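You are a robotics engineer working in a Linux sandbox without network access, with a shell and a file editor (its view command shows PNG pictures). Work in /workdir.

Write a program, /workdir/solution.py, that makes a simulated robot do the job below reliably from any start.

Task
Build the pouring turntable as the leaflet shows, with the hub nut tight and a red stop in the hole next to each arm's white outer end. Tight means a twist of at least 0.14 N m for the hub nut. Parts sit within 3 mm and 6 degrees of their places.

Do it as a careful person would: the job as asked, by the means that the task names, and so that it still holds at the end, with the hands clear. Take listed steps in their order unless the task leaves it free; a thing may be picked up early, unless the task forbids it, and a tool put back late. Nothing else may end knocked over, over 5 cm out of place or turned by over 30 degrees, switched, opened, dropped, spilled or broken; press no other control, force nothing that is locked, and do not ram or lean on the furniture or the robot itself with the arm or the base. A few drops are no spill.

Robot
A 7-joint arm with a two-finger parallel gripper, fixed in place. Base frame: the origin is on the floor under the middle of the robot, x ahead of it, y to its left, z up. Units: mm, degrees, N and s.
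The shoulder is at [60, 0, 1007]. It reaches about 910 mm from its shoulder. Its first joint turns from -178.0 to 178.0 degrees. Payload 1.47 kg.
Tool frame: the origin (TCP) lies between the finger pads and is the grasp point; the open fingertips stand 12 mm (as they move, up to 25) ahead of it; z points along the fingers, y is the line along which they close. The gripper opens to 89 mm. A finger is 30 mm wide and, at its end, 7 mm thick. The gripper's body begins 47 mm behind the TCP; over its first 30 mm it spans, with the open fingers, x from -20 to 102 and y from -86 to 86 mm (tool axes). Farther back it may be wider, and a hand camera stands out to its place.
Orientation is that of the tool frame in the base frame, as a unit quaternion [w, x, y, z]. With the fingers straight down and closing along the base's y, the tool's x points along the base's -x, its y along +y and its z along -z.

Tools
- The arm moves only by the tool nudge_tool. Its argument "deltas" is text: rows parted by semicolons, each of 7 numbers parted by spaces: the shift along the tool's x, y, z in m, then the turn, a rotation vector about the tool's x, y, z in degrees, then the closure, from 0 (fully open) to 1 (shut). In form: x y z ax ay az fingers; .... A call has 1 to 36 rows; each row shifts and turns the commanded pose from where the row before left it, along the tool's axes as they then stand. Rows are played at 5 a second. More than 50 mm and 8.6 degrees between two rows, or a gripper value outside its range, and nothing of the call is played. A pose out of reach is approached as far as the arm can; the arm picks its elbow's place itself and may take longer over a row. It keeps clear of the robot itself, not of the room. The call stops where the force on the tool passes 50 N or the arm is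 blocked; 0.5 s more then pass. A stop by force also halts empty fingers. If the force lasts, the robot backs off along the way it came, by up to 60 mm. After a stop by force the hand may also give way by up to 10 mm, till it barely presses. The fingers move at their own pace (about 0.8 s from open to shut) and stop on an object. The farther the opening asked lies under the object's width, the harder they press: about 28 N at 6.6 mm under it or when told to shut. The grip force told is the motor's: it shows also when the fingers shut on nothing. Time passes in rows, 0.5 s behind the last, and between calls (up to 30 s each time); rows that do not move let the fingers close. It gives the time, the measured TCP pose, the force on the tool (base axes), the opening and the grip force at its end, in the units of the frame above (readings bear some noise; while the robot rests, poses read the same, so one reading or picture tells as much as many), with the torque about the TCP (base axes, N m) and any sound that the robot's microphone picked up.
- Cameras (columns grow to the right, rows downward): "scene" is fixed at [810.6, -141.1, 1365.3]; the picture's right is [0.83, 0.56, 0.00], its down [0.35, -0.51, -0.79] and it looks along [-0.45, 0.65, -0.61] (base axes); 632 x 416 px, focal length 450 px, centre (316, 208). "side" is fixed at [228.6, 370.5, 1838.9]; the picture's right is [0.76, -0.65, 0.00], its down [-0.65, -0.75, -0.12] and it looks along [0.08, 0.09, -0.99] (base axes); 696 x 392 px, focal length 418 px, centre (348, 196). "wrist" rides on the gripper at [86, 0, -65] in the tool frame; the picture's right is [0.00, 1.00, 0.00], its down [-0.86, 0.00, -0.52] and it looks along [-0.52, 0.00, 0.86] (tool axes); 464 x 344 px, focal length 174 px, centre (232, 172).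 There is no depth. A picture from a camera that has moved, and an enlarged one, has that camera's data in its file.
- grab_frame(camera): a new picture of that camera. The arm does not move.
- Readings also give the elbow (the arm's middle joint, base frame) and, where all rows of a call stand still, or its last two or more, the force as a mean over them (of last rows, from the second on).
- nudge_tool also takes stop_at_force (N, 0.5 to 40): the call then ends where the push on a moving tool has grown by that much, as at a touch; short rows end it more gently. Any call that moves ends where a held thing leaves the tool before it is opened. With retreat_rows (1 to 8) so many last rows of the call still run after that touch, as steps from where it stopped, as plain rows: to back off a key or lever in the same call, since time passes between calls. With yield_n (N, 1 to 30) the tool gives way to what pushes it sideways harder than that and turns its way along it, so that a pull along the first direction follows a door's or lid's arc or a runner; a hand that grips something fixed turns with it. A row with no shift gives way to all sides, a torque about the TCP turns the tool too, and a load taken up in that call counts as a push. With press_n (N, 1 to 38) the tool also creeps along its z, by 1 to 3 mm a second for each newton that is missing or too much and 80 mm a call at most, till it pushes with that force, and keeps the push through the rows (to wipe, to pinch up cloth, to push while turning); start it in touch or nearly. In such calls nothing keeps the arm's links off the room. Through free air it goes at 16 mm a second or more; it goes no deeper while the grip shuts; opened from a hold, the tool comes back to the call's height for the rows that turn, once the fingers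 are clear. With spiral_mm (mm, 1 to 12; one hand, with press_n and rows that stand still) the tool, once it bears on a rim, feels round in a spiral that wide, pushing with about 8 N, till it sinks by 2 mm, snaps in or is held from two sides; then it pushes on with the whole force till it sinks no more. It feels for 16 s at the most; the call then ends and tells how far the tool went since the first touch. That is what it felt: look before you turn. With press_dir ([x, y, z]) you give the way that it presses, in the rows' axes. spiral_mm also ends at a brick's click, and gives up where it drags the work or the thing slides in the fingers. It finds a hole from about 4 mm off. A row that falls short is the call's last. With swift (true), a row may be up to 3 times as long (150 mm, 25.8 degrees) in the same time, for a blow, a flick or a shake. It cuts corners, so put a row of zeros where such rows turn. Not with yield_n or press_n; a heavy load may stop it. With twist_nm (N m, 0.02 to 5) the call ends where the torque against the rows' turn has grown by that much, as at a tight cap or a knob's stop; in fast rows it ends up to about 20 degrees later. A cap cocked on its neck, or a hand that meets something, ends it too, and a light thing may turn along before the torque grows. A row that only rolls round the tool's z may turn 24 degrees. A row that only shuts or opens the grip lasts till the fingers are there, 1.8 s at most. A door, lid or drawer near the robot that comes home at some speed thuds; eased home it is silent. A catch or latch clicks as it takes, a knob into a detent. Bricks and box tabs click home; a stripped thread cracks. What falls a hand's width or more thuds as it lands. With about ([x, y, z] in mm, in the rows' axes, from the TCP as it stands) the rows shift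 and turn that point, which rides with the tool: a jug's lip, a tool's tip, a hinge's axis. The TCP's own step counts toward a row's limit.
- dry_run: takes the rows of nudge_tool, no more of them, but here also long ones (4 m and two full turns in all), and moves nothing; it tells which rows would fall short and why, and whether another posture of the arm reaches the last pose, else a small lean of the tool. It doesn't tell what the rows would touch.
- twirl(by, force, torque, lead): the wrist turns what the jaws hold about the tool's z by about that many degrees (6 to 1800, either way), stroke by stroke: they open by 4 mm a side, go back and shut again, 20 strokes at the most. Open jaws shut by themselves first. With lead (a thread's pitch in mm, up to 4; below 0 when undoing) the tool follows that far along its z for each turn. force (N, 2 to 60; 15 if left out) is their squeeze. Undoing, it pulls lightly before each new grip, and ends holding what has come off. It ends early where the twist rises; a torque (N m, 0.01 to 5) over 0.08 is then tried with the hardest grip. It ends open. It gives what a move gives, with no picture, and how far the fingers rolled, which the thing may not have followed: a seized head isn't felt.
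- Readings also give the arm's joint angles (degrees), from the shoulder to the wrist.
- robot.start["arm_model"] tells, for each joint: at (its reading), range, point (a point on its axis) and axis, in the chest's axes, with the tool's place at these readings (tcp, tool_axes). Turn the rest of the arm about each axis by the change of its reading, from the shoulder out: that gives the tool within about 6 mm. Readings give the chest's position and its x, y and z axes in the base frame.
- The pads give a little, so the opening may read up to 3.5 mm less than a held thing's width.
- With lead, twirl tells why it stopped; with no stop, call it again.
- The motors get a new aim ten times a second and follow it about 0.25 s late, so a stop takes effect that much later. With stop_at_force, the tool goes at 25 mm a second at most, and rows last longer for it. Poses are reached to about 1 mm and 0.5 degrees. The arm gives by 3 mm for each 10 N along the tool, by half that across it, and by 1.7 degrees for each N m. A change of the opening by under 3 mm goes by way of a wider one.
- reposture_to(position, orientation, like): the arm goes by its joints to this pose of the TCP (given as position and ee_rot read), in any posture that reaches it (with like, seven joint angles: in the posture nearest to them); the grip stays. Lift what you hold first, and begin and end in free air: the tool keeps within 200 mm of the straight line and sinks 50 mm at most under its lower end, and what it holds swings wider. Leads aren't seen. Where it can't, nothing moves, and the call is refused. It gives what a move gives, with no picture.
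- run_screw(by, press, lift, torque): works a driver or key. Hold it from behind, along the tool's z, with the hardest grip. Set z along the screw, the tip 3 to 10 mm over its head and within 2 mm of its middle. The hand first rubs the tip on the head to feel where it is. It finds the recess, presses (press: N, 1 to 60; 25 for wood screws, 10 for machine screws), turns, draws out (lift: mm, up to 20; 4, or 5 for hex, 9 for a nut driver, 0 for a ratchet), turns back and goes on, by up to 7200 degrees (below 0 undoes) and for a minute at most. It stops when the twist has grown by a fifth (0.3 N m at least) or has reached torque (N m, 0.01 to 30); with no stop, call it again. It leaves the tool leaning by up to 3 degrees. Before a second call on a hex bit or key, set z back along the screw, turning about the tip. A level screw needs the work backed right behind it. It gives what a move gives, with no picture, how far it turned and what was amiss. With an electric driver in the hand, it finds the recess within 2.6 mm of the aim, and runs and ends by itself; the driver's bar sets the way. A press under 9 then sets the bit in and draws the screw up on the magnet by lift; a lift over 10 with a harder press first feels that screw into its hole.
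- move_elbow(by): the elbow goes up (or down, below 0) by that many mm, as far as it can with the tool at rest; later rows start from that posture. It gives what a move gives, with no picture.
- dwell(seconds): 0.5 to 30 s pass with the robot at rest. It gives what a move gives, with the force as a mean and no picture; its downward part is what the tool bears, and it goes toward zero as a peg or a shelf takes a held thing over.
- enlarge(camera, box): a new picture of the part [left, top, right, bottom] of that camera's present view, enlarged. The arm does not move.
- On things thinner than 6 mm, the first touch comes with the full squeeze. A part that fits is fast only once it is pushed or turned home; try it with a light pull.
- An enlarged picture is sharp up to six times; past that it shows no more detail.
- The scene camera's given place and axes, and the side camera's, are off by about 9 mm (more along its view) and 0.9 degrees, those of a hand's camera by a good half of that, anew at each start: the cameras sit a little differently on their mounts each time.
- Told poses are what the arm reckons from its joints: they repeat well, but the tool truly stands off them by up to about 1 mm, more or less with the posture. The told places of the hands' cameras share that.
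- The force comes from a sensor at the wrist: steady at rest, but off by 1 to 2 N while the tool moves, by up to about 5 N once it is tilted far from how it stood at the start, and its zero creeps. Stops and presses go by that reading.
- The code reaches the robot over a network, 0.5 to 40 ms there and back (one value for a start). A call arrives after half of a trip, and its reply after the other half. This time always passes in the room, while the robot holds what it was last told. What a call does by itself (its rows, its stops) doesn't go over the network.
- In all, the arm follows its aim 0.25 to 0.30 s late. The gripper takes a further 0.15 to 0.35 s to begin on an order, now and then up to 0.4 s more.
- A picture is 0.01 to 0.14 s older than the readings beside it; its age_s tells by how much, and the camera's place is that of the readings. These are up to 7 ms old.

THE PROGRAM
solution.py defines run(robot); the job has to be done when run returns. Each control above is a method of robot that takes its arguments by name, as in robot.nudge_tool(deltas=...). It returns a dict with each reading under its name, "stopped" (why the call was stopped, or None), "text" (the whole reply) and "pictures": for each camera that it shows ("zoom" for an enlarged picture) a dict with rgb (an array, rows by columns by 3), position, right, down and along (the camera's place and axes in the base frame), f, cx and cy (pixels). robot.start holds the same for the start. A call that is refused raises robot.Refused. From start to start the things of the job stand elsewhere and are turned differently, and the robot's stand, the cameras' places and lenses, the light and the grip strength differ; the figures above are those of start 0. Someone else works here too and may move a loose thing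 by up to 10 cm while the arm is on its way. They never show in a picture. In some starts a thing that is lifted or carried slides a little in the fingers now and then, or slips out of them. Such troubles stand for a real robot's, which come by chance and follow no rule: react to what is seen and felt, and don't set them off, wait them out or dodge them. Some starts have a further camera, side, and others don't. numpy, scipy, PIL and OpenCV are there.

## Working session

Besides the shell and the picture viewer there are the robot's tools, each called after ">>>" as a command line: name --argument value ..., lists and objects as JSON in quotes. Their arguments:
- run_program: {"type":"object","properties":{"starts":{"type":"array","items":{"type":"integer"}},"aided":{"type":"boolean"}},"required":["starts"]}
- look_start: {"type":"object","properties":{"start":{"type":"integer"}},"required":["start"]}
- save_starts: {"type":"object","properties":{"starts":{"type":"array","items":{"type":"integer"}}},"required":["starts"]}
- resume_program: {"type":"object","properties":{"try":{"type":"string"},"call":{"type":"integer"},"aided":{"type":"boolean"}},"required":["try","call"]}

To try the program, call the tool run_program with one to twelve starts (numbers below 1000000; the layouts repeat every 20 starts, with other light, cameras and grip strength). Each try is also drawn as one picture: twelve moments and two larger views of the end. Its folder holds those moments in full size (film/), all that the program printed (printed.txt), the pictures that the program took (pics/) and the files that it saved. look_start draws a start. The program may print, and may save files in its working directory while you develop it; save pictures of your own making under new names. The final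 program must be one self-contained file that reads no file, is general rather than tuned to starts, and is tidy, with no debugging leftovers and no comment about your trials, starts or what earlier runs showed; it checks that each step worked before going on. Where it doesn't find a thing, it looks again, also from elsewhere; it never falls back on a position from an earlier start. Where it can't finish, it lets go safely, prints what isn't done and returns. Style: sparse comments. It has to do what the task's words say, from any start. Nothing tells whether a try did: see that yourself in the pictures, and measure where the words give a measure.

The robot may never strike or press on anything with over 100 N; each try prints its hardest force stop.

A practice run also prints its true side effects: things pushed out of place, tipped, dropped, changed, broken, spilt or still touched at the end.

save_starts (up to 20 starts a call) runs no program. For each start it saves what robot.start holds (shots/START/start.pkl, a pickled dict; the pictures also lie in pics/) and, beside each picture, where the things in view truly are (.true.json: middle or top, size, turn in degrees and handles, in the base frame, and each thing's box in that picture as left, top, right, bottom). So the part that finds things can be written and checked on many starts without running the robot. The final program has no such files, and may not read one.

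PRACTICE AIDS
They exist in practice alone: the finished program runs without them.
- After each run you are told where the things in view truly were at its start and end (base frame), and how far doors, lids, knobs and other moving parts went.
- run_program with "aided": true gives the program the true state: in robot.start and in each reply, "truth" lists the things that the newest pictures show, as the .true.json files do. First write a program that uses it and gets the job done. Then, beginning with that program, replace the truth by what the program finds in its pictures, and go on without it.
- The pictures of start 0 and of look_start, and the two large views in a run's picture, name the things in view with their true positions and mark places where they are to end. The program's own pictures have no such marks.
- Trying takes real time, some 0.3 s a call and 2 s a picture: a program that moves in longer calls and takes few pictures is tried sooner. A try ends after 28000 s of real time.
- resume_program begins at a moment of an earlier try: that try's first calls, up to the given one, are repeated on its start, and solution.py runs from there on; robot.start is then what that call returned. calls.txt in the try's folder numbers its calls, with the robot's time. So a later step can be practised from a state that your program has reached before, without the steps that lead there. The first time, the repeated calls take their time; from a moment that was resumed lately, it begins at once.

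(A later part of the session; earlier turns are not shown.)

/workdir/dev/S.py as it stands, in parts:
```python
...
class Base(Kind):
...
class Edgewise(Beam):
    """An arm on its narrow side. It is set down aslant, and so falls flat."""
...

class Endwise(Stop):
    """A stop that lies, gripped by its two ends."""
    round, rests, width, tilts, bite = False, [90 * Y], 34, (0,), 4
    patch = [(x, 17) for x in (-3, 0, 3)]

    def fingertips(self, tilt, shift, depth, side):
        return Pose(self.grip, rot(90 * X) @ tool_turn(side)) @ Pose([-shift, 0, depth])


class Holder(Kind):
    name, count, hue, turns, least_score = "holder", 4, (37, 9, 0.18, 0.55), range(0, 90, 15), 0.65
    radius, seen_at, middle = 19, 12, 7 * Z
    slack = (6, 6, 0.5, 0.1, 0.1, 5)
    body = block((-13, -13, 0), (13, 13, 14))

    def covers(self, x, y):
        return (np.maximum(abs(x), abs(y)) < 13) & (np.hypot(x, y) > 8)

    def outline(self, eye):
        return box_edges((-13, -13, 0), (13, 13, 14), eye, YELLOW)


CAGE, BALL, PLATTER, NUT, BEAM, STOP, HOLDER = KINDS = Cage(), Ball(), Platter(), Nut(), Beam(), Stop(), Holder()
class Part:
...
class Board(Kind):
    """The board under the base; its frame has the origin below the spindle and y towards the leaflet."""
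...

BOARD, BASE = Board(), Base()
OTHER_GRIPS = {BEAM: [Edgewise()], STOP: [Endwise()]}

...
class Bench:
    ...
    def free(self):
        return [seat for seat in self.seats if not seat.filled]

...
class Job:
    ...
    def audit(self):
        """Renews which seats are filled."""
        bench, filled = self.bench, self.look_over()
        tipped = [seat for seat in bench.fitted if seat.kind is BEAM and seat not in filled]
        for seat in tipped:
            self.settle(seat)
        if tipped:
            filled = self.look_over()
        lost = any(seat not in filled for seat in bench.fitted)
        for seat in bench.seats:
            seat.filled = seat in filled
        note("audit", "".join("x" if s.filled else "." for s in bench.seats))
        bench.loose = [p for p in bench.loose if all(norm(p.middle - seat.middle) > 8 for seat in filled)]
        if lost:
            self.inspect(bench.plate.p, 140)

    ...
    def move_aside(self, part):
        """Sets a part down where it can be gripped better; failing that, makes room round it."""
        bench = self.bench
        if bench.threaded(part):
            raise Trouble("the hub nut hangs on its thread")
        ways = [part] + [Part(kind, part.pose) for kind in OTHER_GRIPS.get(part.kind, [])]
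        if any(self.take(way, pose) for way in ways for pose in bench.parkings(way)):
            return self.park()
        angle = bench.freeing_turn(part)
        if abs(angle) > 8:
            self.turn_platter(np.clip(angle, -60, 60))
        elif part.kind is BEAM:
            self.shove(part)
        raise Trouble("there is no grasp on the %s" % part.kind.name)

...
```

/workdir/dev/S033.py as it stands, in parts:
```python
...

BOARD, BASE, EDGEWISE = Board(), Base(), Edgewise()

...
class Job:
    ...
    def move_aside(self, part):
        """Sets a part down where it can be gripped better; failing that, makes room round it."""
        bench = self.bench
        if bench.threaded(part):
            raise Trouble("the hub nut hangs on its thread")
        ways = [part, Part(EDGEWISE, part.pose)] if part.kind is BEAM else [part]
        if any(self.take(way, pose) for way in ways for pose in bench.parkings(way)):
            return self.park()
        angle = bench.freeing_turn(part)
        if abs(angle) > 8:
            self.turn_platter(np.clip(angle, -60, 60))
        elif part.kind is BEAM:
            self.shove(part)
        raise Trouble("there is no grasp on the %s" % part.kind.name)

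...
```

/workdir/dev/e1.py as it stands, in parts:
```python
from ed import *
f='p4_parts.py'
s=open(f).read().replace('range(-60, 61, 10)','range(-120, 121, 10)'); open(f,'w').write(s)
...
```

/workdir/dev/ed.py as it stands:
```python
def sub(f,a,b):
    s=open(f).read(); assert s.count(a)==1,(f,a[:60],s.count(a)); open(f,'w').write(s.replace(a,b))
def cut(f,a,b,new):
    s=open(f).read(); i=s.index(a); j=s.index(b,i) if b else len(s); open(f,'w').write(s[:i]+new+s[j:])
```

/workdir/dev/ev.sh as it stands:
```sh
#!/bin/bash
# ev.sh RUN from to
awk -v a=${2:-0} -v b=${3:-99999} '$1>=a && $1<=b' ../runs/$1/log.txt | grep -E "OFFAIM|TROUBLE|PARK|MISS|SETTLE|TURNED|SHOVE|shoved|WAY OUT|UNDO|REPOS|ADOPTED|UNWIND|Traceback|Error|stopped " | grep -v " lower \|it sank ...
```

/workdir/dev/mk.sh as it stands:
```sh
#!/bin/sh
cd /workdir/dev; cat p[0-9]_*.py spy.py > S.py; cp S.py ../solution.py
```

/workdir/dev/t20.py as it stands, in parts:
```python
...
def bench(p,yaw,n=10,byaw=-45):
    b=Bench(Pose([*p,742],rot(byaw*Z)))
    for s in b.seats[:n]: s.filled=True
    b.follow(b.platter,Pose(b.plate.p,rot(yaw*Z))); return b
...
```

View /tmp/m.png

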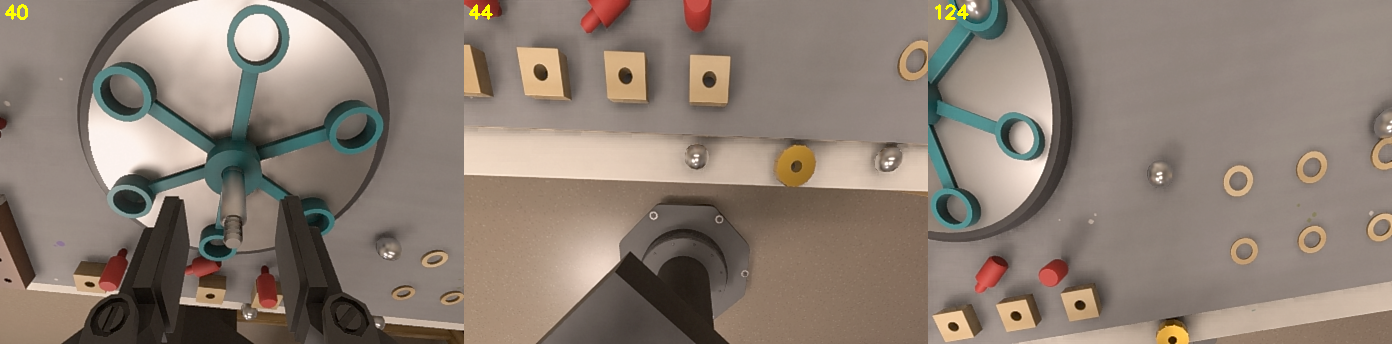

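```bash
cd /workdir/runs; ls | sed 's/_.*//' | sort | uniq -c | tr '\n' ' '; echo; for d in 0[12][0-9]_* 03[0-3]_*; do f=$d/log.txt; [ -f $f ] || continue; grep -q "INJECTED\|OFFAIM" $f && continue; echo -n "$d:"; awk '/ plan /{k=$4} /TROUBLE/&&/left the tool|slipped/{printf " %s",k} END{print ""}' $f; done | awk '{n++; for(i=2;i<=NF;i++)c[$i]++; if(NF>1)print} END{print n; for(k in c)print k,c[k]}' | tr '\n' ';'
```

```text
      1 002       1 003       1 004       3 005      12 006       1 007       2 008       1 009       4 010       4 011       4 012       8 013       8 014       8 015       8 016       8 017       8 018       4 019       1 020       1 021       1 022       4 023       8 024       8 025       8 026      12 027      12 028      12 029      12 030       4 031       1 032       8 033 
013_start10: arm;014_start12: arm;014_start6: arm;014_start9: arm;015_start15: cage arm;015_start19: hub;015_start5: arm;027_start65: platter;027_start69: arm;028_start67: hub;028_start75: hub;028_start77: cage platter hub arm;029_start83: arm;029_start84: arm arm;029_start89: platter arm;031_start100: arm;031_start95: platter;031_start96: platter platter;79;platter 6;arm 13;hub 4;cage 2;
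```

```bash
cd /workdir/dev; python - <<'E'
from ed import sub,cut
cut('p4_parts.py','class Endwise(Stop):','class Holder(Kind):','')
sub('p4_parts.py','''BOARD, BASE = Board(), Base()
OTHER_GRIPS = {BEAM: [Edgewise()], STOP: [Endwise()]}''','''BOARD, BASE, EDGEWISE = Board(), Base(), Edgewise()''')
sub('p6_job.py','''        ways = [part] + [Part(kind, part.pose) for kind in OTHER_GRIPS.get(part.kind, [])]
''','''        ways = [part, Part(EDGEWISE, part.pose)] if part.kind is BEAM else [part]
''')
sub('p6_job.py','''        """Renews which seats are filled."""''','''        """Renews which seats are filled, and what lies round them if a part is gone or the platter comes next."""''')
sub('p6_job.py','''        if lost:
            self.inspect''','''        if lost or bench.free[:1] == [bench.platter]:
            self.inspect''')
E
./mk.sh; diff S.py S033.py | head -70; grep -n "^OFFAIM\|^DROPS\|^LATE=\|^RESUME" S.py; cp S.py S034.py
```

```text
1681,1686c1681,1685
<         guesses = (arm.pose @ turned_about(12 * X, rot(tilt * Y)) for tilt in (6, 12, 18))
<         fits = [fit(BEAM, guess, [view], (2, 2, 2, 4, 4, 3), front=front) for guess in guesses]
<         fits.append(fit(BEAM, arm.pose, [view], TRACKING, front=front))
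<         flat = max(share for pose, share in fits if between(pose.axis, Z) < 4)
<         note("  tips", flat, *("%.2f/%d" % (share, between(pose.axis, Z)) for pose, share in fits[:3]), view)
<         return any(share > flat + 0.22 and between(pose.axis, Z) > 8 for pose, share in fits)
---
>         guesses = (arm.pose @ turned_about(12 * X, rot(tilt * Y)) for tilt in (0, 6, 12, 18))
>         fits = (fit(BEAM, guess, [view], (2, 2, 2, 4, 4, 3), front=front) for guess in guesses)
>         pose, share = max(fits, key=lambda f: f[1])
>         note("  tips", share, between(pose.axis, Z), view)
>         return share > 0.5 and between(pose.axis, Z) > 6
1813c1812
<         """Renews which seats are filled, and what lies round them if a part is gone or the platter comes next."""
---
>         """Renews which seats are filled."""
1825c1824
<         if lost or bench.free[:1] == [bench.platter]:
---
>         if lost:
1988d1986
<     OFF_AT.clear(); OFF_AT.update({int(l.split()[0]):np.array(l.split('[')[1].split(']')[0].split(),float) for l in open('/workdir/runs/%s/log.txt'%run) if 'OFFAIM' in l and (n is None or int(l.split()[0])<n)})
1990d1987
< OFF_AT={}
2002c1999
< OFFAIM=0
---
> OFFAIM=0.35
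2014d2010
<     if len(_spy.calls) in OFF_AT and len(_spy.calls)<len(_spy.past): tool=tool+OFF_AT[len(_spy.calls)]
1991:DROPS={}
2001:LATE={}
2002:OFFAIM=0
2018:RESUME=None
```

>>> run_program --starts '[49,48,100,9,8,60,61,62,63,64,65,66]' --aided true

```text
start 49: the program ran to its end; ended at 822 s after 430 calls; force stops 0; side effects: none; picture: runs/034_start49/film.png
truly, at the start (base frame, mm): ball cage middle [605.0, 272.0, 749.0], turned -45.0 degrees; steel ball middle [533.0, 93.0, 750.0], turned -21.0 degrees; steel ball middle [281.0, 235.0, 739.0], turned -14.0 degrees; steel ball middle [440.0, 267.0, 750.0], turned 108.0 degrees; steel ball middle [559.0, 156.0, 750.0], turned 6.0 degrees; steel ball middle [389.0, 132.0, 739.0], turned -15.0 degrees; steel ball middle [560.0, 431.0, 750.0], turned 166.0 degrees; turntable platter middle [233.0, 636.0, 756.0], turned -45.0 degrees; turntable arm middle [20.0, 604.0, 748.0], turned 77.0 degrees; canvas stop middle [278.0, 516.0, 758.0], turned 142.0 degrees; turntable arm middle [94.0, 535.0, 748.0], turned 45.0 degrees; canvas stop middle [247.0, 385.0, 758.0], turned 28.0 degrees; turntable arm middle [110.0, 470.0, 748.0], turned -129.0 degrees; canvas stop middle [297.0, 337.0, 749.0], turned -97.0 degrees; turntable arm middle [176.0, 453.0, 748.0], turned 45.0 degrees; canvas stop middle [337.0, 293.0, 758.0], turned 120.0 degrees
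truly, at the end (base frame, mm): ball cage middle [388.0, 416.0, 769.0], turned -15.0 degrees; steel ball middle [405.0, 350.0, 770.0], turned 9.0 degrees; steel ball middle [436.0, 464.0, 770.0], turned -5.0 degrees; steel ball middle [340.0, 368.0, 770.0], turned 127.0 degrees; steel ball middle [323.0, 434.0, 770.0], turned 45.0 degrees; steel ball middle [371.0, 482.0, 770.0], turned -6.0 degrees; steel ball middle [454.0, 399.0, 770.0], turned -65.0 degrees; turntable platter middle [388.0, 416.0, 795.0], turned -91.0 degrees; turntable arm middle [471.0, 416.0, 795.0], turned 0.0 degrees; canvas stop middle [511.0, 416.0, 807.0], turned 123.0 degrees; turntable arm middle [389.0, 499.0, 795.0], turned 89.0 degrees; canvas stop middle [264.0, 418.0, 807.0], turned -6.0 degrees; turntable arm middle [387.0, 334.0, 795.0], turned -90.0 degrees; canvas stop middle [387.0, 293.0, 807.0], turned 52.0 degrees; turntable arm middle [305.0, 417.0, 795.0], turned 179.0 degrees; canvas stop middle [391.0, 539.0, 807.0], turned 169.0 degrees

start 48: the program ran to its end; ended at 751 s after 387 calls; force stops 0; side effects: none; picture: runs/034_start48/film.png
truly, at the start (base frame, mm): ball cage middle [795.0, 342.0, 749.0], turned -34.0 degrees; steel ball middle [522.0, 316.0, 750.0], turned -159.0 degrees; steel ball middle [604.0, 109.0, 739.0], turned 176.0 degrees; steel ball middle [699.0, 163.0, 750.0], turned 9.0 degrees; steel ball middle [583.0, 381.0, 750.0], turned -61.0 degrees; steel ball middle [696.0, 229.0, 750.0], turned 103.0 degrees; steel ball middle [708.0, 419.0, 750.0], turned 138.0 degrees; turntable platter middle [339.0, 743.0, 756.0], turned -45.0 degrees; turntable arm middle [104.0, 722.0, 748.0], turned 19.0 degrees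; canvas stop middle [355.0, 554.0, 758.0], turned 137.0 degrees; turntable arm middle [200.0, 641.0, 748.0], turned 45.0 degrees; canvas stop middle [341.0, 501.0, 758.0], turned 60.0 degrees; turntable arm middle [241.0, 600.0, 748.0], turned 45.0 degrees; canvas stop middle [367.0, 375.0, 747.0], turned -62.0 degrees; turntable arm middle [282.0, 559.0, 748.0], turned 45.0 degrees; canvas stop middle [426.0, 369.0, 760.0], turned -45.0 degrees
truly, at the end (base frame, mm): ball cage middle [495.0, 523.0, 769.0], turned -59.0 degrees; steel ball middle [427.0, 522.0, 770.0], turned -142.0 degrees; turntable platter middle [495.0, 523.0, 795.0], turned 0.0 degrees; turntable arm middle [496.0, 440.0, 795.0], turned -89.0 degrees; canvas stop middle [372.0, 522.0, 807.0], turned 101.0 degrees; turntable arm middle [495.0, 606.0, 795.0], turned 90.0 degrees; canvas stop middle [494.0, 646.0, 807.0], turned 114.0 degrees; turntable arm middle [578.0, 523.0, 795.0], turned 0.0 degrees; canvas stop middle [618.0, 524.0, 807.0], turned -149.0 degrees; turntable arm middle [412.0, 523.0, 795.0], turned -179.0 degrees; canvas stop middle [496.0, 400.0, 807.0], turned -45.0 degrees; hub nut middle [495.0, 523.0, 820.0], turned -71.0 degrees; turntable base middle [495.0, 523.0, 781.0], turned -45.0 degrees; turntable parts board middle [481.0, 509.0, 742.0], turned -45.0 degrees; turntable leaflet middle [725.0, 765.0, 863.0], turned -52.0 degrees

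start 100: the program ran to its end; ended at 883 s after 451 calls; force stops 0; side effects: none; picture: runs/034_start100/film.png
truly, at the start (base frame, mm): ball cage middle [662.0, 341.0, 749.0], turned 61.0 degrees; steel ball middle [580.0, 197.0, 750.0], turned -174.0 degrees; steel ball middle [493.0, 412.0, 750.0], turned 31.0 degrees; steel ball middle [499.0, 282.0, 750.0], turned 57.0 degrees; steel ball middle [411.0, 280.0, 750.0], turned 170.0 degrees; steel ball middle [554.0, 513.0, 750.0], turned -17.0 degrees; steel ball middle [365.0, 342.0, 750.0], turned 60.0 degrees; turntable platter middle [233.0, 778.0, 756.0], turned -45.0 degrees; turntable arm middle [-34.0, 724.0, 748.0], turned 145.0 degrees; canvas stop middle [179.0, 465.0, 747.0], turned -103.0 degrees; turntable arm middle [94.0, 677.0, 748.0], turned 45.0 degrees; canvas stop middle [262.0, 511.0, 758.0], turned 12.0 degrees; turntable arm middle [113.0, 602.0, 748.0], turned -127.0 degrees; canvas stop middle [281.0, 443.0, 760.0], turned -45.0 degrees; turntable arm middle [176.0, 595.0, 748.0], turned 45.0 degrees; canvas stop middle [357.0, 434.0, 749.0], turned 135.0 degrees
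truly, at the end (base frame, mm): ball cage middle [389.0, 558.0, 769.0], turned 102.0 degrees; steel ball middle [403.0, 491.0, 770.0], turned -43.0 degrees; steel ball middle [339.0, 512.0, 770.0], turned 28.0 degrees; steel ball middle [439.0, 605.0, 770.0], turned 3.0 degrees; steel ball middle [324.0, 579.0, 770.0], turned 124.0 degrees; steel ball middle [374.0, 624.0, 770.0], turned -141.0 degrees; steel ball middle [454.0, 538.0, 770.0], turned -140.0 degrees; turntable platter middle [389.0, 558.0, 795.0], turned 28.0 degrees; turntable arm middle [428.0, 485.0, 795.0], turned -60.0 degrees; canvas stop middle [332.0, 667.0, 807.0], turned 9.0 degrees; turntable arm middle [462.0, 597.0, 795.0], turned 28.0 degrees; canvas stop middle [497.0, 616.0, 807.0], turned 107.0 degrees; turntable arm middle [350.0, 632.0, 795.0], turned 118.0 degrees; canvas stop middle [279.0, 501.0, 807.0], turned -2.0 degrees; turntable arm middle [315.0, 519.0, 795.0], turned -153.0 degrees; canvas stop middle [448.0, 451.0, 807.0], turned -43.0 degrees

start 9: the program ran to its end; ended at 799 s after 405 calls; force stops 0; side effects: none; picture: runs/034_start9/film.png
truly, at the start (base frame, mm): ball cage middle [605.0, 272.0, 749.0], turned -45.0 degrees; steel ball middle [533.0, 93.0, 750.0], turned -21.0 degrees; steel ball middle [281.0, 235.0, 739.0], turned -14.0 degrees; steel ball middle [441.0, 267.0, 750.0], turned 108.0 degrees; steel ball middle [559.0, 156.0, 750.0], turned 6.0 degrees; steel ball middle [389.0, 132.0, 739.0], turned -15.0 degrees; steel ball middle [560.0, 431.0, 750.0], turned 166.0 degrees; turntable platter middle [233.0, 636.0, 756.0], turned -45.0 degrees; turntable arm middle [20.0, 604.0, 748.0], turned 77.0 degrees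; canvas stop middle [278.0, 515.0, 758.0], turned 142.0 degrees; turntable arm middle [94.0, 535.0, 748.0], turned 45.0 degrees; canvas stop middle [247.0, 385.0, 758.0], turned 28.0 degrees; turntable arm middle [110.0, 470.0, 748.0], turned -129.0 degrees; canvas stop middle [297.0, 336.0, 749.0], turned -97.0 degrees; turntable arm middle [176.0, 453.0, 748.0], turned 45.0 degrees; canvas stop middle [337.0, 293.0, 758.0], turned 120.0 degrees
truly, at the end (base frame, mm): steel ball middle [341.0, 367.0, 770.0], turned 19.0 degrees; steel ball middle [454.0, 398.0, 770.0], turned -14.0 degrees; steel ball middle [406.0, 350.0, 770.0], turned 118.0 degrees; steel ball middle [323.0, 433.0, 770.0], turned 45.0 degrees; steel ball middle [370.0, 482.0, 770.0], turned -9.0 degrees; turntable platter middle [388.0, 416.0, 795.0], turned -90.0 degrees; turntable arm middle [389.0, 333.0, 795.0], turned -89.0 degrees; canvas stop middle [387.0, 540.0, 807.0], turned 141.0 degrees; turntable arm middle [388.0, 499.0, 795.0], turned 91.0 degrees; canvas stop middle [265.0, 415.0, 807.0], turned -3.0 degrees; turntable arm middle [305.0, 415.0, 795.0], turned -180.0 degrees; canvas stop middle [389.0, 293.0, 807.0], turned 100.0 degrees; turntable arm middle [472.0, 417.0, 795.0], turned 1.0 degrees; canvas stop middle [512.0, 417.0, 807.0], turned 116.0 degrees; hub nut middle [389.0, 416.0, 820.0], turned -86.0 degrees; turntable base middle [389.0, 416.0, 781.0], turned -45.0 degrees

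start 8: the program ran to its end; ended at 754 s after 404 calls; force stops 0; side effects: none; picture: runs/034_start8/film.png
truly, at the start (base frame, mm): ball cage middle [795.0, 342.0, 749.0], turned -34.0 degrees; steel ball middle [522.0, 316.0, 750.0], turned -159.0 degrees; steel ball middle [604.0, 109.0, 739.0], turned 176.0 degrees; steel ball middle [699.0, 163.0, 750.0], turned 9.0 degrees; steel ball middle [583.0, 381.0, 750.0], turned -61.0 degrees; steel ball middle [696.0, 229.0, 750.0], turned 103.0 degrees; steel ball middle [708.0, 419.0, 750.0], turned 138.0 degrees; turntable platter middle [339.0, 743.0, 756.0], turned -45.0 degrees; turntable arm middle [104.0, 722.0, 748.0], turned 19.0 degrees; canvas stop middle [355.0, 554.0, 758.0], turned 137.0 degrees; turntable arm middle [200.0, 641.0, 748.0], turned 45.0 degrees; canvas stop middle [341.0, 501.0, 758.0], turned 60.0 degrees; turntable arm middle [241.0, 600.0, 748.0], turned 45.0 degrees; canvas stop middle [367.0, 375.0, 747.0], turned -62.0 degrees; turntable arm middle [282.0, 559.0, 748.0], turned 45.0 degrees; canvas stop middle [426.0, 369.0, 760.0], turned -45.0 degrees
truly, at the end (base frame, mm): ball cage middle [495.0, 524.0, 769.0], turned -55.0 degrees; steel ball middle [534.0, 468.0, 770.0], turned -148.0 degrees; steel ball middle [455.0, 579.0, 770.0], turned -144.0 degrees; steel ball middle [524.0, 586.0, 770.0], turned 60.0 degrees; steel ball middle [466.0, 462.0, 770.0], turned -50.0 degrees; steel ball middle [426.0, 518.0, 770.0], turned 144.0 degrees; steel ball middle [562.0, 530.0, 770.0], turned 139.0 degrees; turntable platter middle [495.0, 523.0, 795.0], turned 1.0 degrees; turntable arm middle [496.0, 441.0, 795.0], turned -89.0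 degrees; canvas stop middle [618.0, 526.0, 807.0], turned -134.0 degrees; turntable arm middle [577.0, 525.0, 795.0], turned 1.0 degrees; canvas stop middle [492.0, 646.0, 807.0], turned 117.0 degrees; turntable arm middle [493.0, 606.0, 795.0], turned 91.0 degrees; canvas stop middle [372.0, 519.0, 807.0], turned -62.0 degrees; turntable arm middle [412.0, 521.0, 795.0], turned -177.0 degrees; canvas stop middle [497.0, 401.0, 807.0], turned -26.0 degrees

start 60: the program ran to its end; ended at 903 s after 478 calls; force stops 0; side effects: none; picture: runs/034_start60/film.png
truly, at the start (base frame, mm): ball cage middle [662.0, 341.0, 749.0], turned 61.0 degrees; steel ball middle [580.0, 197.0, 750.0], turned -174.0 degrees; steel ball middle [493.0, 412.0, 750.0], turned 31.0 degrees; steel ball middle [499.0, 282.0, 750.0], turned 57.0 degrees; steel ball middle [411.0, 280.0, 750.0], turned 170.0 degrees; steel ball middle [554.0, 513.0, 750.0], turned -17.0 degrees; steel ball middle [365.0, 342.0, 750.0], turned 60.0 degrees; turntable platter middle [233.0, 778.0, 756.0], turned -45.0 degrees; turntable arm middle [-34.0, 724.0, 748.0], turned 145.0 degrees; canvas stop middle [179.0, 465.0, 747.0], turned -103.0 degrees; turntable arm middle [94.0, 677.0, 748.0], turned 45.0 degrees; canvas stop middle [262.0, 511.0, 758.0], turned 12.0 degrees; turntable arm middle [113.0, 602.0, 748.0], turned -127.0 degrees; canvas stop middle [281.0, 443.0, 760.0], turned -45.0 degrees; turntable arm middle [176.0, 595.0, 748.0], turned 45.0 degrees; canvas stop middle [357.0, 434.0, 749.0], turned 135.0 degrees
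truly, at the end (base frame, mm): ball cage middle [389.0, 559.0, 769.0], turned 85.0 degrees; steel ball middle [451.0, 588.0, 770.0], turned -145.0 degrees; steel ball middle [333.0, 598.0, 770.0], turned 51.0 degrees; steel ball middle [445.0, 520.0, 770.0], turned 79.0 degrees; steel ball middle [327.0, 531.0, 770.0], turned -161.0 degrees; steel ball middle [395.0, 627.0, 770.0], turned -27.0 degrees; steel ball middle [383.0, 491.0, 770.0], turned 70.0 degrees; turntable platter middle [389.0, 558.0, 795.0], turned 0.0 degrees; turntable arm middle [307.0, 559.0, 795.0], turned 179.0 degrees; canvas stop middle [390.0, 682.0, 807.0], turned -35.0 degrees; turntable arm middle [389.0, 476.0, 795.0], turned -91.0 degrees; canvas stop middle [388.0, 436.0, 807.0], turned 7.0 degrees; turntable arm middle [472.0, 558.0, 795.0], turned 0.0 degrees; canvas stop middle [513.0, 559.0, 807.0], turned 1.0 degrees; turntable arm middle [390.0, 642.0, 795.0], turned 90.0 degrees; canvas stop middle [266.0, 560.0, 807.0], turned 128.0 degrees

start 61: the program ran to its end; ended at 747 s after 382 calls; force stops 0; side effects: none; picture: runs/034_start61/film.png
truly, at the start (base frame, mm): ball cage middle [735.0, 276.0, 749.0], turned 9.0 degrees; steel ball middle [542.0, 209.0, 750.0], turned -173.0 degrees; steel ball middle [416.0, 359.0, 750.0], turned -77.0 degrees; steel ball middle [539.0, 364.0, 750.0], turned 123.0 degrees; steel ball middle [522.0, 140.0, 739.0], turned 102.0 degrees; steel ball middle [594.0, 385.0, 750.0], turned 74.0 degrees; steel ball middle [619.0, 419.0, 750.0], turned -24.0 degrees; turntable platter middle [334.0, 735.0, 756.0], turned -132.0 degrees; turntable arm middle [82.0, 683.0, 748.0], turned 43.0 degrees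; canvas stop middle [228.0, 422.0, 747.0], turned -54.0 degrees; turntable arm middle [242.0, 646.0, 748.0], turned -49.0 degrees; canvas stop middle [276.0, 368.0, 747.0], turned 47.0 degrees; turntable arm middle [206.0, 565.0, 748.0], turned 45.0 degrees; canvas stop middle [353.0, 342.0, 758.0], turned 130.0 degrees; turntable arm middle [247.0, 524.0, 748.0], turned 45.0 degrees; canvas stop middle [349.0, 302.0, 747.0], turned -15.0 degrees
truly, at the end (base frame, mm): ball cage middle [459.0, 487.0, 769.0], turned 5.0 degrees; steel ball middle [527.0, 493.0, 770.0], turned -152.0 degrees; steel ball middle [498.0, 432.0, 770.0], turned -77.0 degrees; steel ball middle [391.0, 481.0, 770.0], turned 142.0 degrees; steel ball middle [421.0, 544.0, 770.0], turned 112.0 degrees; steel ball middle [488.0, 549.0, 770.0], turned 94.0 degrees; steel ball middle [430.0, 425.0, 770.0], turned -11.0 degrees; turntable platter middle [459.0, 487.0, 795.0], turned -179.0 degrees; turntable arm middle [460.0, 404.0, 795.0], turned -90.0 degrees; canvas stop middle [457.0, 610.0, 807.0], turned 10.0 degrees; turntable arm middle [458.0, 570.0, 795.0], turned 91.0 degrees; canvas stop middle [336.0, 485.0, 807.0], turned 50.0 degrees; turntable arm middle [376.0, 486.0, 795.0], turned -179.0 degrees; canvas stop middle [582.0, 488.0, 807.0], turned 49.0 degrees; turntable arm middle [542.0, 488.0, 795.0], turned 0.0 degrees; canvas stop middle [460.0, 364.0, 807.0], turned -18.0 degrees

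start 62: the program ran to its end; ended at 792 s after 421 calls; force stops 0; side effects: none; picture: runs/034_start62/film.png
truly, at the start (base frame, mm): ball cage middle [508.0, 313.0, 749.0], turned -46.0 degrees; steel ball middle [413.0, 108.0, 739.0], turned -41.0 degrees; steel ball middle [432.0, 397.0, 750.0], turned 81.0 degrees; steel ball middle [251.0, 374.0, 750.0], turned -136.0 degrees; steel ball middle [414.0, 227.0, 750.0], turned 153.0 degrees; steel ball middle [277.0, 246.0, 739.0], turned -149.0 degrees; steel ball middle [459.0, 197.0, 750.0], turned 17.0 degrees; turntable platter middle [139.0, 743.0, 756.0], turned -49.0 degrees; turntable arm middle [-86.0, 639.0, 748.0], turned 114.0 degrees; canvas stop middle [163.0, 511.0, 758.0], turned -9.0 degrees; turntable arm middle [16.0, 590.0, 748.0], turned -148.0 degrees; canvas stop middle [141.0, 378.0, 747.0], turned -131.0 degrees; turntable arm middle [64.0, 565.0, 748.0], turned 45.0 degrees; canvas stop middle [184.0, 366.0, 758.0], turned 79.0 degrees; turntable arm middle [105.0, 524.0, 748.0], turned 45.0 degrees; canvas stop middle [193.0, 326.0, 747.0], turned 131.0 degrees
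truly, at the end (base frame, mm): ball cage middle [318.0, 488.0, 769.0], turned -25.0 degrees; steel ball middle [312.0, 557.0, 770.0], turned -21.0 degrees; steel ball middle [374.0, 528.0, 770.0], turned 96.0 degrees; steel ball middle [325.0, 421.0, 770.0], turned -125.0 degrees; steel ball middle [380.0, 460.0, 770.0], turned 174.0 degrees; steel ball middle [262.0, 448.0, 770.0], turned 58.0 degrees; turntable platter middle [318.0, 488.0, 795.0], turned -90.0 degrees; turntable arm middle [236.0, 488.0, 795.0], turned -179.0 degrees; canvas stop middle [195.0, 487.0, 807.0], turned -71.0 degrees; turntable arm middle [318.0, 571.0, 795.0], turned 90.0 degrees; canvas stop middle [318.0, 611.0, 807.0], turned -137.0 degrees; turntable arm middle [318.0, 405.0, 795.0], turned -91.0 degrees; canvas stop middle [441.0, 488.0, 807.0], turned 104.0 degrees; turntable arm middle [402.0, 488.0, 795.0], turned 0.0 degrees; canvas stop middle [318.0, 365.0, 807.0], turned 174.0 degrees; hub nut middle [318.0, 488.0, 820.0], turned -96.0 degrees

start 63: the program ran to its end; ended at 904 s after 506 calls; force stops 0; side effects: none; picture: runs/034_start63/film.png
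truly, at the start (base frame, mm): ball cage middle [636.0, 412.0, 749.0], turned 167.0 degrees; steel ball middle [563.0, 551.0, 750.0], turned 50.0 degrees; steel ball middle [648.0, 214.0, 750.0], turned -129.0 degrees; steel ball middle [568.0, 262.0, 750.0], turned -156.0 degrees; steel ball middle [283.0, 485.0, 750.0], turned 111.0 degrees; steel ball middle [595.0, 187.0, 750.0], turned -107.0 degrees; steel ball middle [560.0, 133.0, 750.0], turned -22.0 degrees; turntable platter middle [269.0, 743.0, 756.0], turned -45.0 degrees; turntable arm middle [59.0, 692.0, 748.0], turned -2.0 degrees; canvas stop middle [298.0, 580.0, 758.0], turned 140.0 degrees; turntable arm middle [129.0, 641.0, 748.0], turned 45.0 degrees; canvas stop middle [242.0, 451.0, 758.0], turned 80.0 degrees; turntable arm middle [170.0, 600.0, 748.0], turned 45.0 degrees; canvas stop middle [316.0, 408.0, 760.0], turned -45.0 degrees; turntable arm middle [211.0, 559.0, 748.0], turned 45.0 degrees; canvas stop middle [370.0, 406.0, 758.0], turned 160.0 degrees
truly, at the end (base frame, mm): ball cage middle [425.0, 523.0, 769.0], turned -175.0 degrees; steel ball middle [453.0, 585.0, 770.0], turned 70.0 degrees; steel ball middle [395.0, 462.0, 770.0], turned -99.0 degrees; steel ball middle [386.0, 580.0, 770.0], turned -117.0 degrees; steel ball middle [464.0, 468.0, 770.0], turned 110.0 degrees; steel ball middle [357.0, 517.0, 770.0], turned -57.0 degrees; steel ball middle [493.0, 529.0, 770.0], turned 18.0 degrees; turntable platter middle [424.0, 524.0, 795.0], turned -91.0 degrees; turntable arm middle [424.0, 441.0, 795.0], turned -90.0 degrees; canvas stop middle [548.0, 523.0, 807.0], turned 122.0 degrees; turntable arm middle [426.0, 607.0, 795.0], turned 89.0 degrees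; canvas stop middle [302.0, 525.0, 807.0], turned 80.0 degrees; turntable arm middle [342.0, 525.0, 795.0], turned 180.0 degrees; canvas stop middle [424.0, 401.0, 807.0], turned -55.0 degrees; turntable arm middle [508.0, 523.0, 795.0], turned -1.0 degrees; canvas stop middle [426.0, 647.0, 807.0], turned 45.0 degrees

start 64: the program ran to its end; ended at 770 s after 401 calls; force stops 0; side effects: none; picture: runs/034_start64/film.png
truly, at the start (base frame, mm): ball cage middle [575.0, 350.0, 749.0], turned -144.0 degrees; steel ball middle [627.0, 154.0, 750.0], turned -120.0 degrees; steel ball middle [518.0, 545.0, 750.0], turned 35.0 degrees; steel ball middle [433.0, 143.0, 739.0], turned -112.0 degrees; steel ball middle [491.0, 129.0, 750.0], turned -137.0 degrees; steel ball middle [356.0, 295.0, 750.0], turned -160.0 degrees; steel ball middle [469.0, 156.0, 750.0], turned 141.0 degrees; turntable platter middle [189.0, 766.0, 756.0], turned 142.0 degrees; turntable arm middle [36.0, 682.0, 748.0], turned 137.0 degrees; canvas stop middle [203.0, 417.0, 758.0], turned -24.0 degrees; turntable arm middle [94.0, 606.0, 748.0], turned 45.0 degrees; canvas stop middle [240.0, 379.0, 758.0], turned 37.0 degrees; turntable arm middle [135.0, 565.0, 748.0], turned 45.0 degrees; canvas stop middle [259.0, 329.0, 747.0], turned -161.0 degrees; turntable arm middle [176.0, 524.0, 748.0], turned 45.0 degrees; canvas stop middle [314.0, 361.0, 758.0], turned 3.0 degrees
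truly, at the end (base frame, mm): ball cage middle [389.0, 488.0, 769.0], turned -125.0 degrees; steel ball middle [359.0, 549.0, 770.0], turned -69.0 degrees; steel ball middle [456.0, 482.0, 770.0], turned -95.0 degrees; steel ball middle [427.0, 543.0, 770.0], turned -92.0 degrees; steel ball middle [350.0, 432.0, 770.0], turned -96.0 degrees; steel ball middle [322.0, 494.0, 770.0], turned -140.0 degrees; steel ball middle [418.0, 427.0, 770.0], turned -149.0 degrees; turntable platter middle [389.0, 488.0, 795.0], turned 91.0 degrees; turntable arm middle [389.0, 405.0, 795.0], turned -90.0 degrees; canvas stop middle [265.0, 487.0, 807.0], turned -5.0 degrees; turntable arm middle [388.0, 571.0, 795.0], turned 91.0 degrees; canvas stop middle [512.0, 489.0, 807.0], turned 35.0 degrees; turntable arm middle [305.0, 487.0, 795.0], turned -179.0 degrees; canvas stop middle [389.0, 364.0, 807.0], turned -162.0 degrees; turntable arm middle [472.0, 489.0, 795.0], turned 1.0 degrees; canvas stop middle [388.0, 611.0, 807.0], turned -66.0 degrees

start 65: the program ran to its end; ended at 723 s after 367 calls; force stops 0; side effects: none; picture: runs/034_start65/film.png
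truly, at the start (base frame, mm): ball cage middle [644.0, 373.0, 749.0], turned 34.0 degrees; steel ball middle [568.0, 268.0, 750.0], turned 85.0 degrees; steel ball middle [298.0, 383.0, 750.0], turned -131.0 degrees; steel ball middle [532.0, 554.0, 750.0], turned -45.0 degrees; steel ball middle [380.0, 269.0, 739.0], turned 84.0 degrees; steel ball middle [237.0, 547.0, 750.0], turned -132.0 degrees; steel ball middle [563.0, 391.0, 750.0], turned -124.0 degrees; turntable platter middle [213.0, 819.0, 756.0], turned -36.0 degrees; turntable arm middle [-21.0, 740.0, 748.0], turned 33.0 degrees; canvas stop middle [213.0, 617.0, 758.0], turned -43.0 degrees; turntable arm middle [59.0, 712.0, 748.0], turned 45.0 degrees; canvas stop middle [170.0, 511.0, 758.0], turned 163.0 degrees; turntable arm middle [82.0, 652.0, 748.0], turned -154.0 degrees; canvas stop middle [254.0, 509.0, 758.0], turned -114.0 degrees; turntable arm middle [141.0, 630.0, 748.0], turned 45.0 degrees; canvas stop middle [243.0, 412.0, 747.0], turned -17.0 degrees
truly, at the end (base frame, mm): ball cage middle [353.0, 593.0, 769.0], turned 85.0 degrees; steel ball middle [291.0, 564.0, 770.0], turned 124.0 degrees; steel ball middle [347.0, 526.0, 770.0], turned -122.0 degrees; steel ball middle [415.0, 622.0, 770.0], turned -22.0 degrees; steel ball middle [359.0, 660.0, 770.0], turned 103.0 degrees; steel ball middle [409.0, 554.0, 770.0], turned -103.0 degrees; turntable platter middle [353.0, 593.0, 795.0], turned -1.0 degrees; turntable arm middle [436.0, 592.0, 795.0], turned -1.0 degrees; canvas stop middle [231.0, 596.0, 807.0], turned -81.0 degrees; turntable arm middle [355.0, 676.0, 795.0], turned 88.0 degrees; canvas stop middle [476.0, 591.0, 807.0], turned -151.0 degrees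; turntable arm middle [270.0, 595.0, 795.0], turned 179.0 degrees; canvas stop middle [356.0, 716.0, 807.0], turned -173.0 degrees; turntable arm middle [352.0, 510.0, 795.0], turned -91.0 degrees; canvas stop middle [351.0, 469.0, 807.0], turned 3.0 degrees; hub nut middle [353.0, 593.0, 820.0], turned -95.0 degrees

start 66: the program ran to its end; ended at 830 s after 432 calls; force stops 0; side effects: none; picture: runs/034_start66/film.png
truly, at the start (base frame, mm): ball cage middle [713.0, 427.0, 749.0], turned -69.0 degrees; steel ball middle [691.0, 273.0, 750.0], turned -101.0 degrees; steel ball middle [428.0, 426.0, 750.0], turned 149.0 degrees; steel ball middle [681.0, 162.0, 750.0], turned -111.0 degrees; steel ball middle [400.0, 320.0, 739.0], turned -4.0 degrees; steel ball middle [738.0, 243.0, 750.0], turned -89.0 degrees; steel ball middle [502.0, 289.0, 750.0], turned -136.0 degrees; turntable platter middle [328.0, 765.0, 756.0], turned -46.0 degrees; turntable arm middle [159.0, 682.0, 748.0], turned 45.0 degrees; canvas stop middle [267.0, 461.0, 747.0], turned -12.0 degrees; turntable arm middle [200.0, 641.0, 748.0], turned 45.0 degrees; canvas stop middle [365.0, 419.0, 758.0], turned -114.0 degrees; turntable arm middle [241.0, 600.0, 748.0], turned 45.0 degrees; canvas stop middle [343.0, 375.0, 747.0], turned -33.0 degrees; turntable arm middle [282.0, 559.0, 748.0], turned 45.0 degrees; canvas stop middle [426.0, 369.0, 760.0], turned -45.0 degrees
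truly, at the end (base frame, mm): ball cage middle [495.0, 522.0, 769.0], turned -56.0 degrees; steel ball middle [524.0, 584.0, 770.0], turned -80.0 degrees; steel ball middle [427.0, 517.0, 770.0], turned 159.0 degrees; steel ball middle [562.0, 528.0, 770.0], turned -81.0 degrees; steel ball middle [534.0, 466.0, 770.0], turned -4.0 degrees; steel ball middle [466.0, 461.0, 770.0], turned -59.0 degrees; steel ball middle [456.0, 578.0, 770.0], turned -117.0 degrees; turntable platter middle [495.0, 523.0, 795.0], turned 0.0 degrees; turntable arm middle [578.0, 523.0, 795.0], turned 1.0 degrees; canvas stop middle [372.0, 522.0, 807.0], turned -2.0 degrees; turntable arm middle [494.0, 605.0, 795.0], turned 90.0 degrees; canvas stop middle [618.0, 524.0, 807.0], turned 156.0 degrees; turntable arm middle [412.0, 522.0, 795.0], turned -180.0 degrees; canvas stop middle [494.0, 645.0, 807.0], turned 42.0 degrees; turntable arm middle [495.0, 440.0, 795.0], turned -90.0 degrees; canvas stop middle [495.0, 400.0, 807.0], turned -26.0 degrees
```

```bash
cd /workdir/dev; for d in ../runs/034_*; do r=$(basename $d); echo "== $r $(cat $d/printed.txt | head -2 | tr '\n' ' ')"; ./ev.sh $r; grep -h "tips" $d/log.txt | awk '{printf "%s|%s,%s,%s  ",$4,$5,$6,$7} END{print ""}'; grep "twirl \[" $d/log.txt | cut -c1-130; done; cat judge.py | head -30
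```

```text
== 034_start100  
194  296 MISS
397  789 TURNED [-0.2 -0.2 -0.3] [ 0.4 -0.1 -0.3]
404  801 T there is no grasp on the stop
414  819 PARK [567.9 215.8 772.6] 0.00 90.00
0.88|0.69/17,0.70/17,0.74/11  0.92|0.74/2,0.16/13,0.15/10  0.95|0.95/0,0.23/5,0.19/7  0.94|0.34/9,0.32/11,0.20/17  
222  410 twirl [387.7 558.8 843.8] : 1070.0 strokes: 7
223  471 twirl [387.1 558.  840. ] : 900.0 strokes: 6
224  504 twirl [387.5 558.7 837.9] : 183.0 strokes: 4 stopped: the twist at the wrist rose to the torque asked for
== 034_start48  
237  527 T the grip missed the arm
0.62|0.63/17,0.78/25,0.73/26  0.88|0.47/19,0.27/15,0.61/33  0.93|0.93/0,0.14/2,0.15/15  0.95|0.94/0,0.47/9,0.18/14  
197  371 twirl [494.7 523.4 845.8] : 1070.0 strokes: 7
198  433 twirl [495.  523.9 841.7] : 900.0 strokes: 6
199  468 twirl [494.5 523.6 841.4] : 196.0 strokes: 4 stopped: the twist at the wrist rose to the torque asked for
== 034_start49  
172  263 PARK [521.7 274.2 774. ] 0.00 90.00
382  740 T the stop has moved
387  747 T the stop is no longer there
397  761 PARK [536.2 254.2 772.5] 0.00 90.00
0.78|0.66/13,0.49/9,0.29/19  0.93|0.64/10,0.40/15,0.41/19  0.98|0.98/0,0.27/7,0.20/15  0.93|0.29/8,0.27/12,0.19/19  
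219  412 twirl [387.6 415.7 844.7] : 1090.0 strokes: 7
220  475 twirl [388.2 416.5 841.7] : 900.0 strokes: 6
221  499 twirl [387.9 415.6 841.7] : 133.0 strokes: 3 stopped: the twist at the wrist rose to the torque asked for
== 034_start60  
231  524 T the grip missed the arm
329  676 T an arm has tipped
329  676 PARK [182.3 593.3 782.1] 31.18 0.00
406  803 PARK [575.8 222.4 773.8] 0.00 90.00
0.98|0.67/16,0.57/10,0.65/8  0.99|0.92/0,0.29/28,0.32/16  0.97|0.64/10,0.21/14,0.29/18  1.00|1.00/0,0.47/16,0.17/23  
207  389 twirl [388.5 557.1 844.2] : 1080.0 strokes: 7
208  451 twirl [388.6 557.6 840.8] : 890.0 strokes: 6
209  486 twirl [388.9 557.2 839.7] : 205.0 strokes: 4 stopped: the twist at the wrist rose to the torque asked for
== 034_start61  
0.98|0.77/4,0.68/19,0.35/20  0.85|0.36/18,0.48/20,0.48/19  0.94|0.94/0,0.15/4,0.13/8  0.98|0.98/0,0.22/10,0.16/11  
200  369 twirl [458.1 486.7 844. ] : 1080.0 strokes: 7
201  433 twirl [458.  487.  840.2] : 900.0 strokes: 6
202  468 twirl [458.2 487.4 839.3] : 182.0 strokes: 4 stopped: the twist at the wrist rose to the torque asked for
== 034_start62  
178  256   stopped nudge_tool stopped in row 10: the held thing left the tool; the commanded pose is
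178  256 T stopped in row 10: the held thing left the tool; the commanded pose is now the measured o
0.90|0.44/16,0.50/10,0.31/16  0.92|0.92/0,0.33/13,0.28/22  0.96|0.96/0,0.20/12,0.19/14  1.00|1.00/0,0.59/4,0.35/14  
238  424 twirl [318.  488.1 843.8] : 1090.0 strokes: 7
239  487 twirl [317.8 487.5 841. ] : 900.0 strokes: 6
240  513 twirl [317.8 488.  840.5] : 131.0 strokes: 3 stopped: the twist at the wrist rose to the torque asked for
== 034_start63  
 33   48   stopped nudge_tool stopped in row 13: the held thing left the tool; the commanded pose is
 33   48 T stopped in row 13: the held thing left the tool; the commanded pose is now the measured o
 51   74 PARK [601.4 374.  774.7] 0.00 0.00
 80  116   stopped nudge_tool stopped in row 8: the held thing left the tool; the commanded pose is 
 80  116 T stopped in row 8: the held thing left the tool; the commanded pose is now the measured on
260  382 MISS
280  413 PARK [613.2 164.8 776.5] 40.00 0.00
301  444 T the hub nut has moved
307  449 T the hub nut is no longer there
0.70|0.63/19,0.70/20,0.65/21  0.98|0.61/14,0.67/17,0.52/27  0.95|0.95/0,0.23/4,0.20/11  0.97|0.97/0,0.58/8,0.25/15  
324  540 twirl [423.9 523.  845.2] : 1080.0 strokes: 7
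325  601 twirl [423.5 523.2 842.1] : 900.0 strokes: 6
326  635 twirl [424.  523.1 841.4] : 174.0 strokes: 4 stopped: the twist at the wrist rose to the torque asked for
== 034_start64  
172  257 T the platter has moved
176  261 T the platter is no longer there
297  618 MISS
0.65|0.63/19,0.60/20,0.43/17  0.97|0.58/7,0.32/19,0.27/20  0.97|0.97/0,0.23/5,0.19/9  0.97|0.97/0,0.23/8,0.15/12  
214  395 twirl [389.8 487.6 842. ] : 1080.0 strokes: 7
215  458 twirl [388.9 488.  839. ] : 900.0 strokes: 6
216  484 twirl [388.4 487.7 837.7] : 132.0 strokes: 3 stopped: the twist at the wrist rose to the torque asked for
== 034_start65  
333  674 WAY OUT [3.8 3.2 0. ]
0.72|0.75/18,0.75/19,0.76/23  0.91|0.65/4,0.32/15,0.27/26  0.94|0.82/0,0.18/10,0.14/16  1.00|1.00/0,0.49/12,0.15/17  
194  368 twirl [352.7 593.3 843.6] : 1080.0 strokes: 7
195  429 twirl [352.8 593.4 839.6] : 890.0 strokes: 6
196  463 twirl [352.6 593.3 837.5] : 183.0 strokes: 4 stopped: the twist at the wrist rose to the torque asked for
== 034_start66  
206  305 PARK [491.4 327.5 778.1] 0.00 90.00
225  342 PARK [497.3 319.6 773. ] 60.00 0.00
0.57|0.66/13,0.67/14,0.78/34  0.60|0.64/16,0.68/17,0.62/17  0.98|0.63/5,0.24/12,0.23/19  0.95|0.95/0,0.28/10,0.19/19  
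256  470 twirl [493.3 522.6 840.9] : 1070.0 strokes: 7
257  532 twirl [493.2 522.9 837.1] : 900.0 strokes: 6
258  566 twirl [493.2 522.4 836.1] : 183.0 strokes: 4 stopped: the twist at the wrist rose to the torque asked for
== 034_start8  
0.70|0.68/18,0.60/14,0.71/30  0.57|0.38/7,0.56/21,0.61/23  0.95|0.95/0,0.21/7,0.17/7  0.95|0.95/0,0.32/4,0.20/11  
213  389 twirl [493.7 522.3 844.7] : 1070.0 strokes: 7
214  452 twirl [494.2 523.9 842.4] : 900.0 strokes: 6
215  485 twirl [494.1 523.4 841.4] : 182.0 strokes: 4 stopped: the twist at the wrist rose to the torque asked for
== 034_start9  
176  269 PARK [519.4 274.2 773.5] 0.00 90.00
260  569 T the grip missed the arm
0.62|0.39/13,0.59/18,0.29/23  0.96|0.59/8,0.30/12,0.26/16  0.97|0.97/0,0.24/4,0.22/9  0.95|0.29/9,0.25/12,0.17/17  
220  416 twirl [388.1 415.3 846. ] : 1090.0 strokes: 7
221  478 twirl [387.4 415.7 843.2] : 900.0 strokes: 6
222  503 twirl [387.8 414.8 842. ] : 132.0 strokes: 3 stopped: the twist at the wrist rose to the torque asked for
"""Judges tries from the log and (aided) from the last truths; lists notable events."""
import sys,pickle,glob,re,numpy as np
for d in sorted(g for a in sys.argv[1:] for g in glob.glob('/workdir/runs/%s*'%a)):
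    start,calls=pickle.load(open(d+'/calls.pkl','rb')); L=open(d+'/log.txt').read().split('\n')
    ev=[re.sub(r' +',' ',l).strip()[:110] for l in L if re.search('TROUBLE|MISS|TURNED|UNDO|DROP|PARK|REPO|SETTLE|Error|ring|stopped (move|repo)',l) and 'it sank' not in l]
    aud=[l.split()[-1] for l in L if ' audit ' in l]
    print(d.split('/')[-1],len(calls),'calls; audits',len(aud),aud[-1:] ,'twirl',sum(c[2].get('fingers rolled',0) for c in calls))
    for e in ev: print('     ',e)
```

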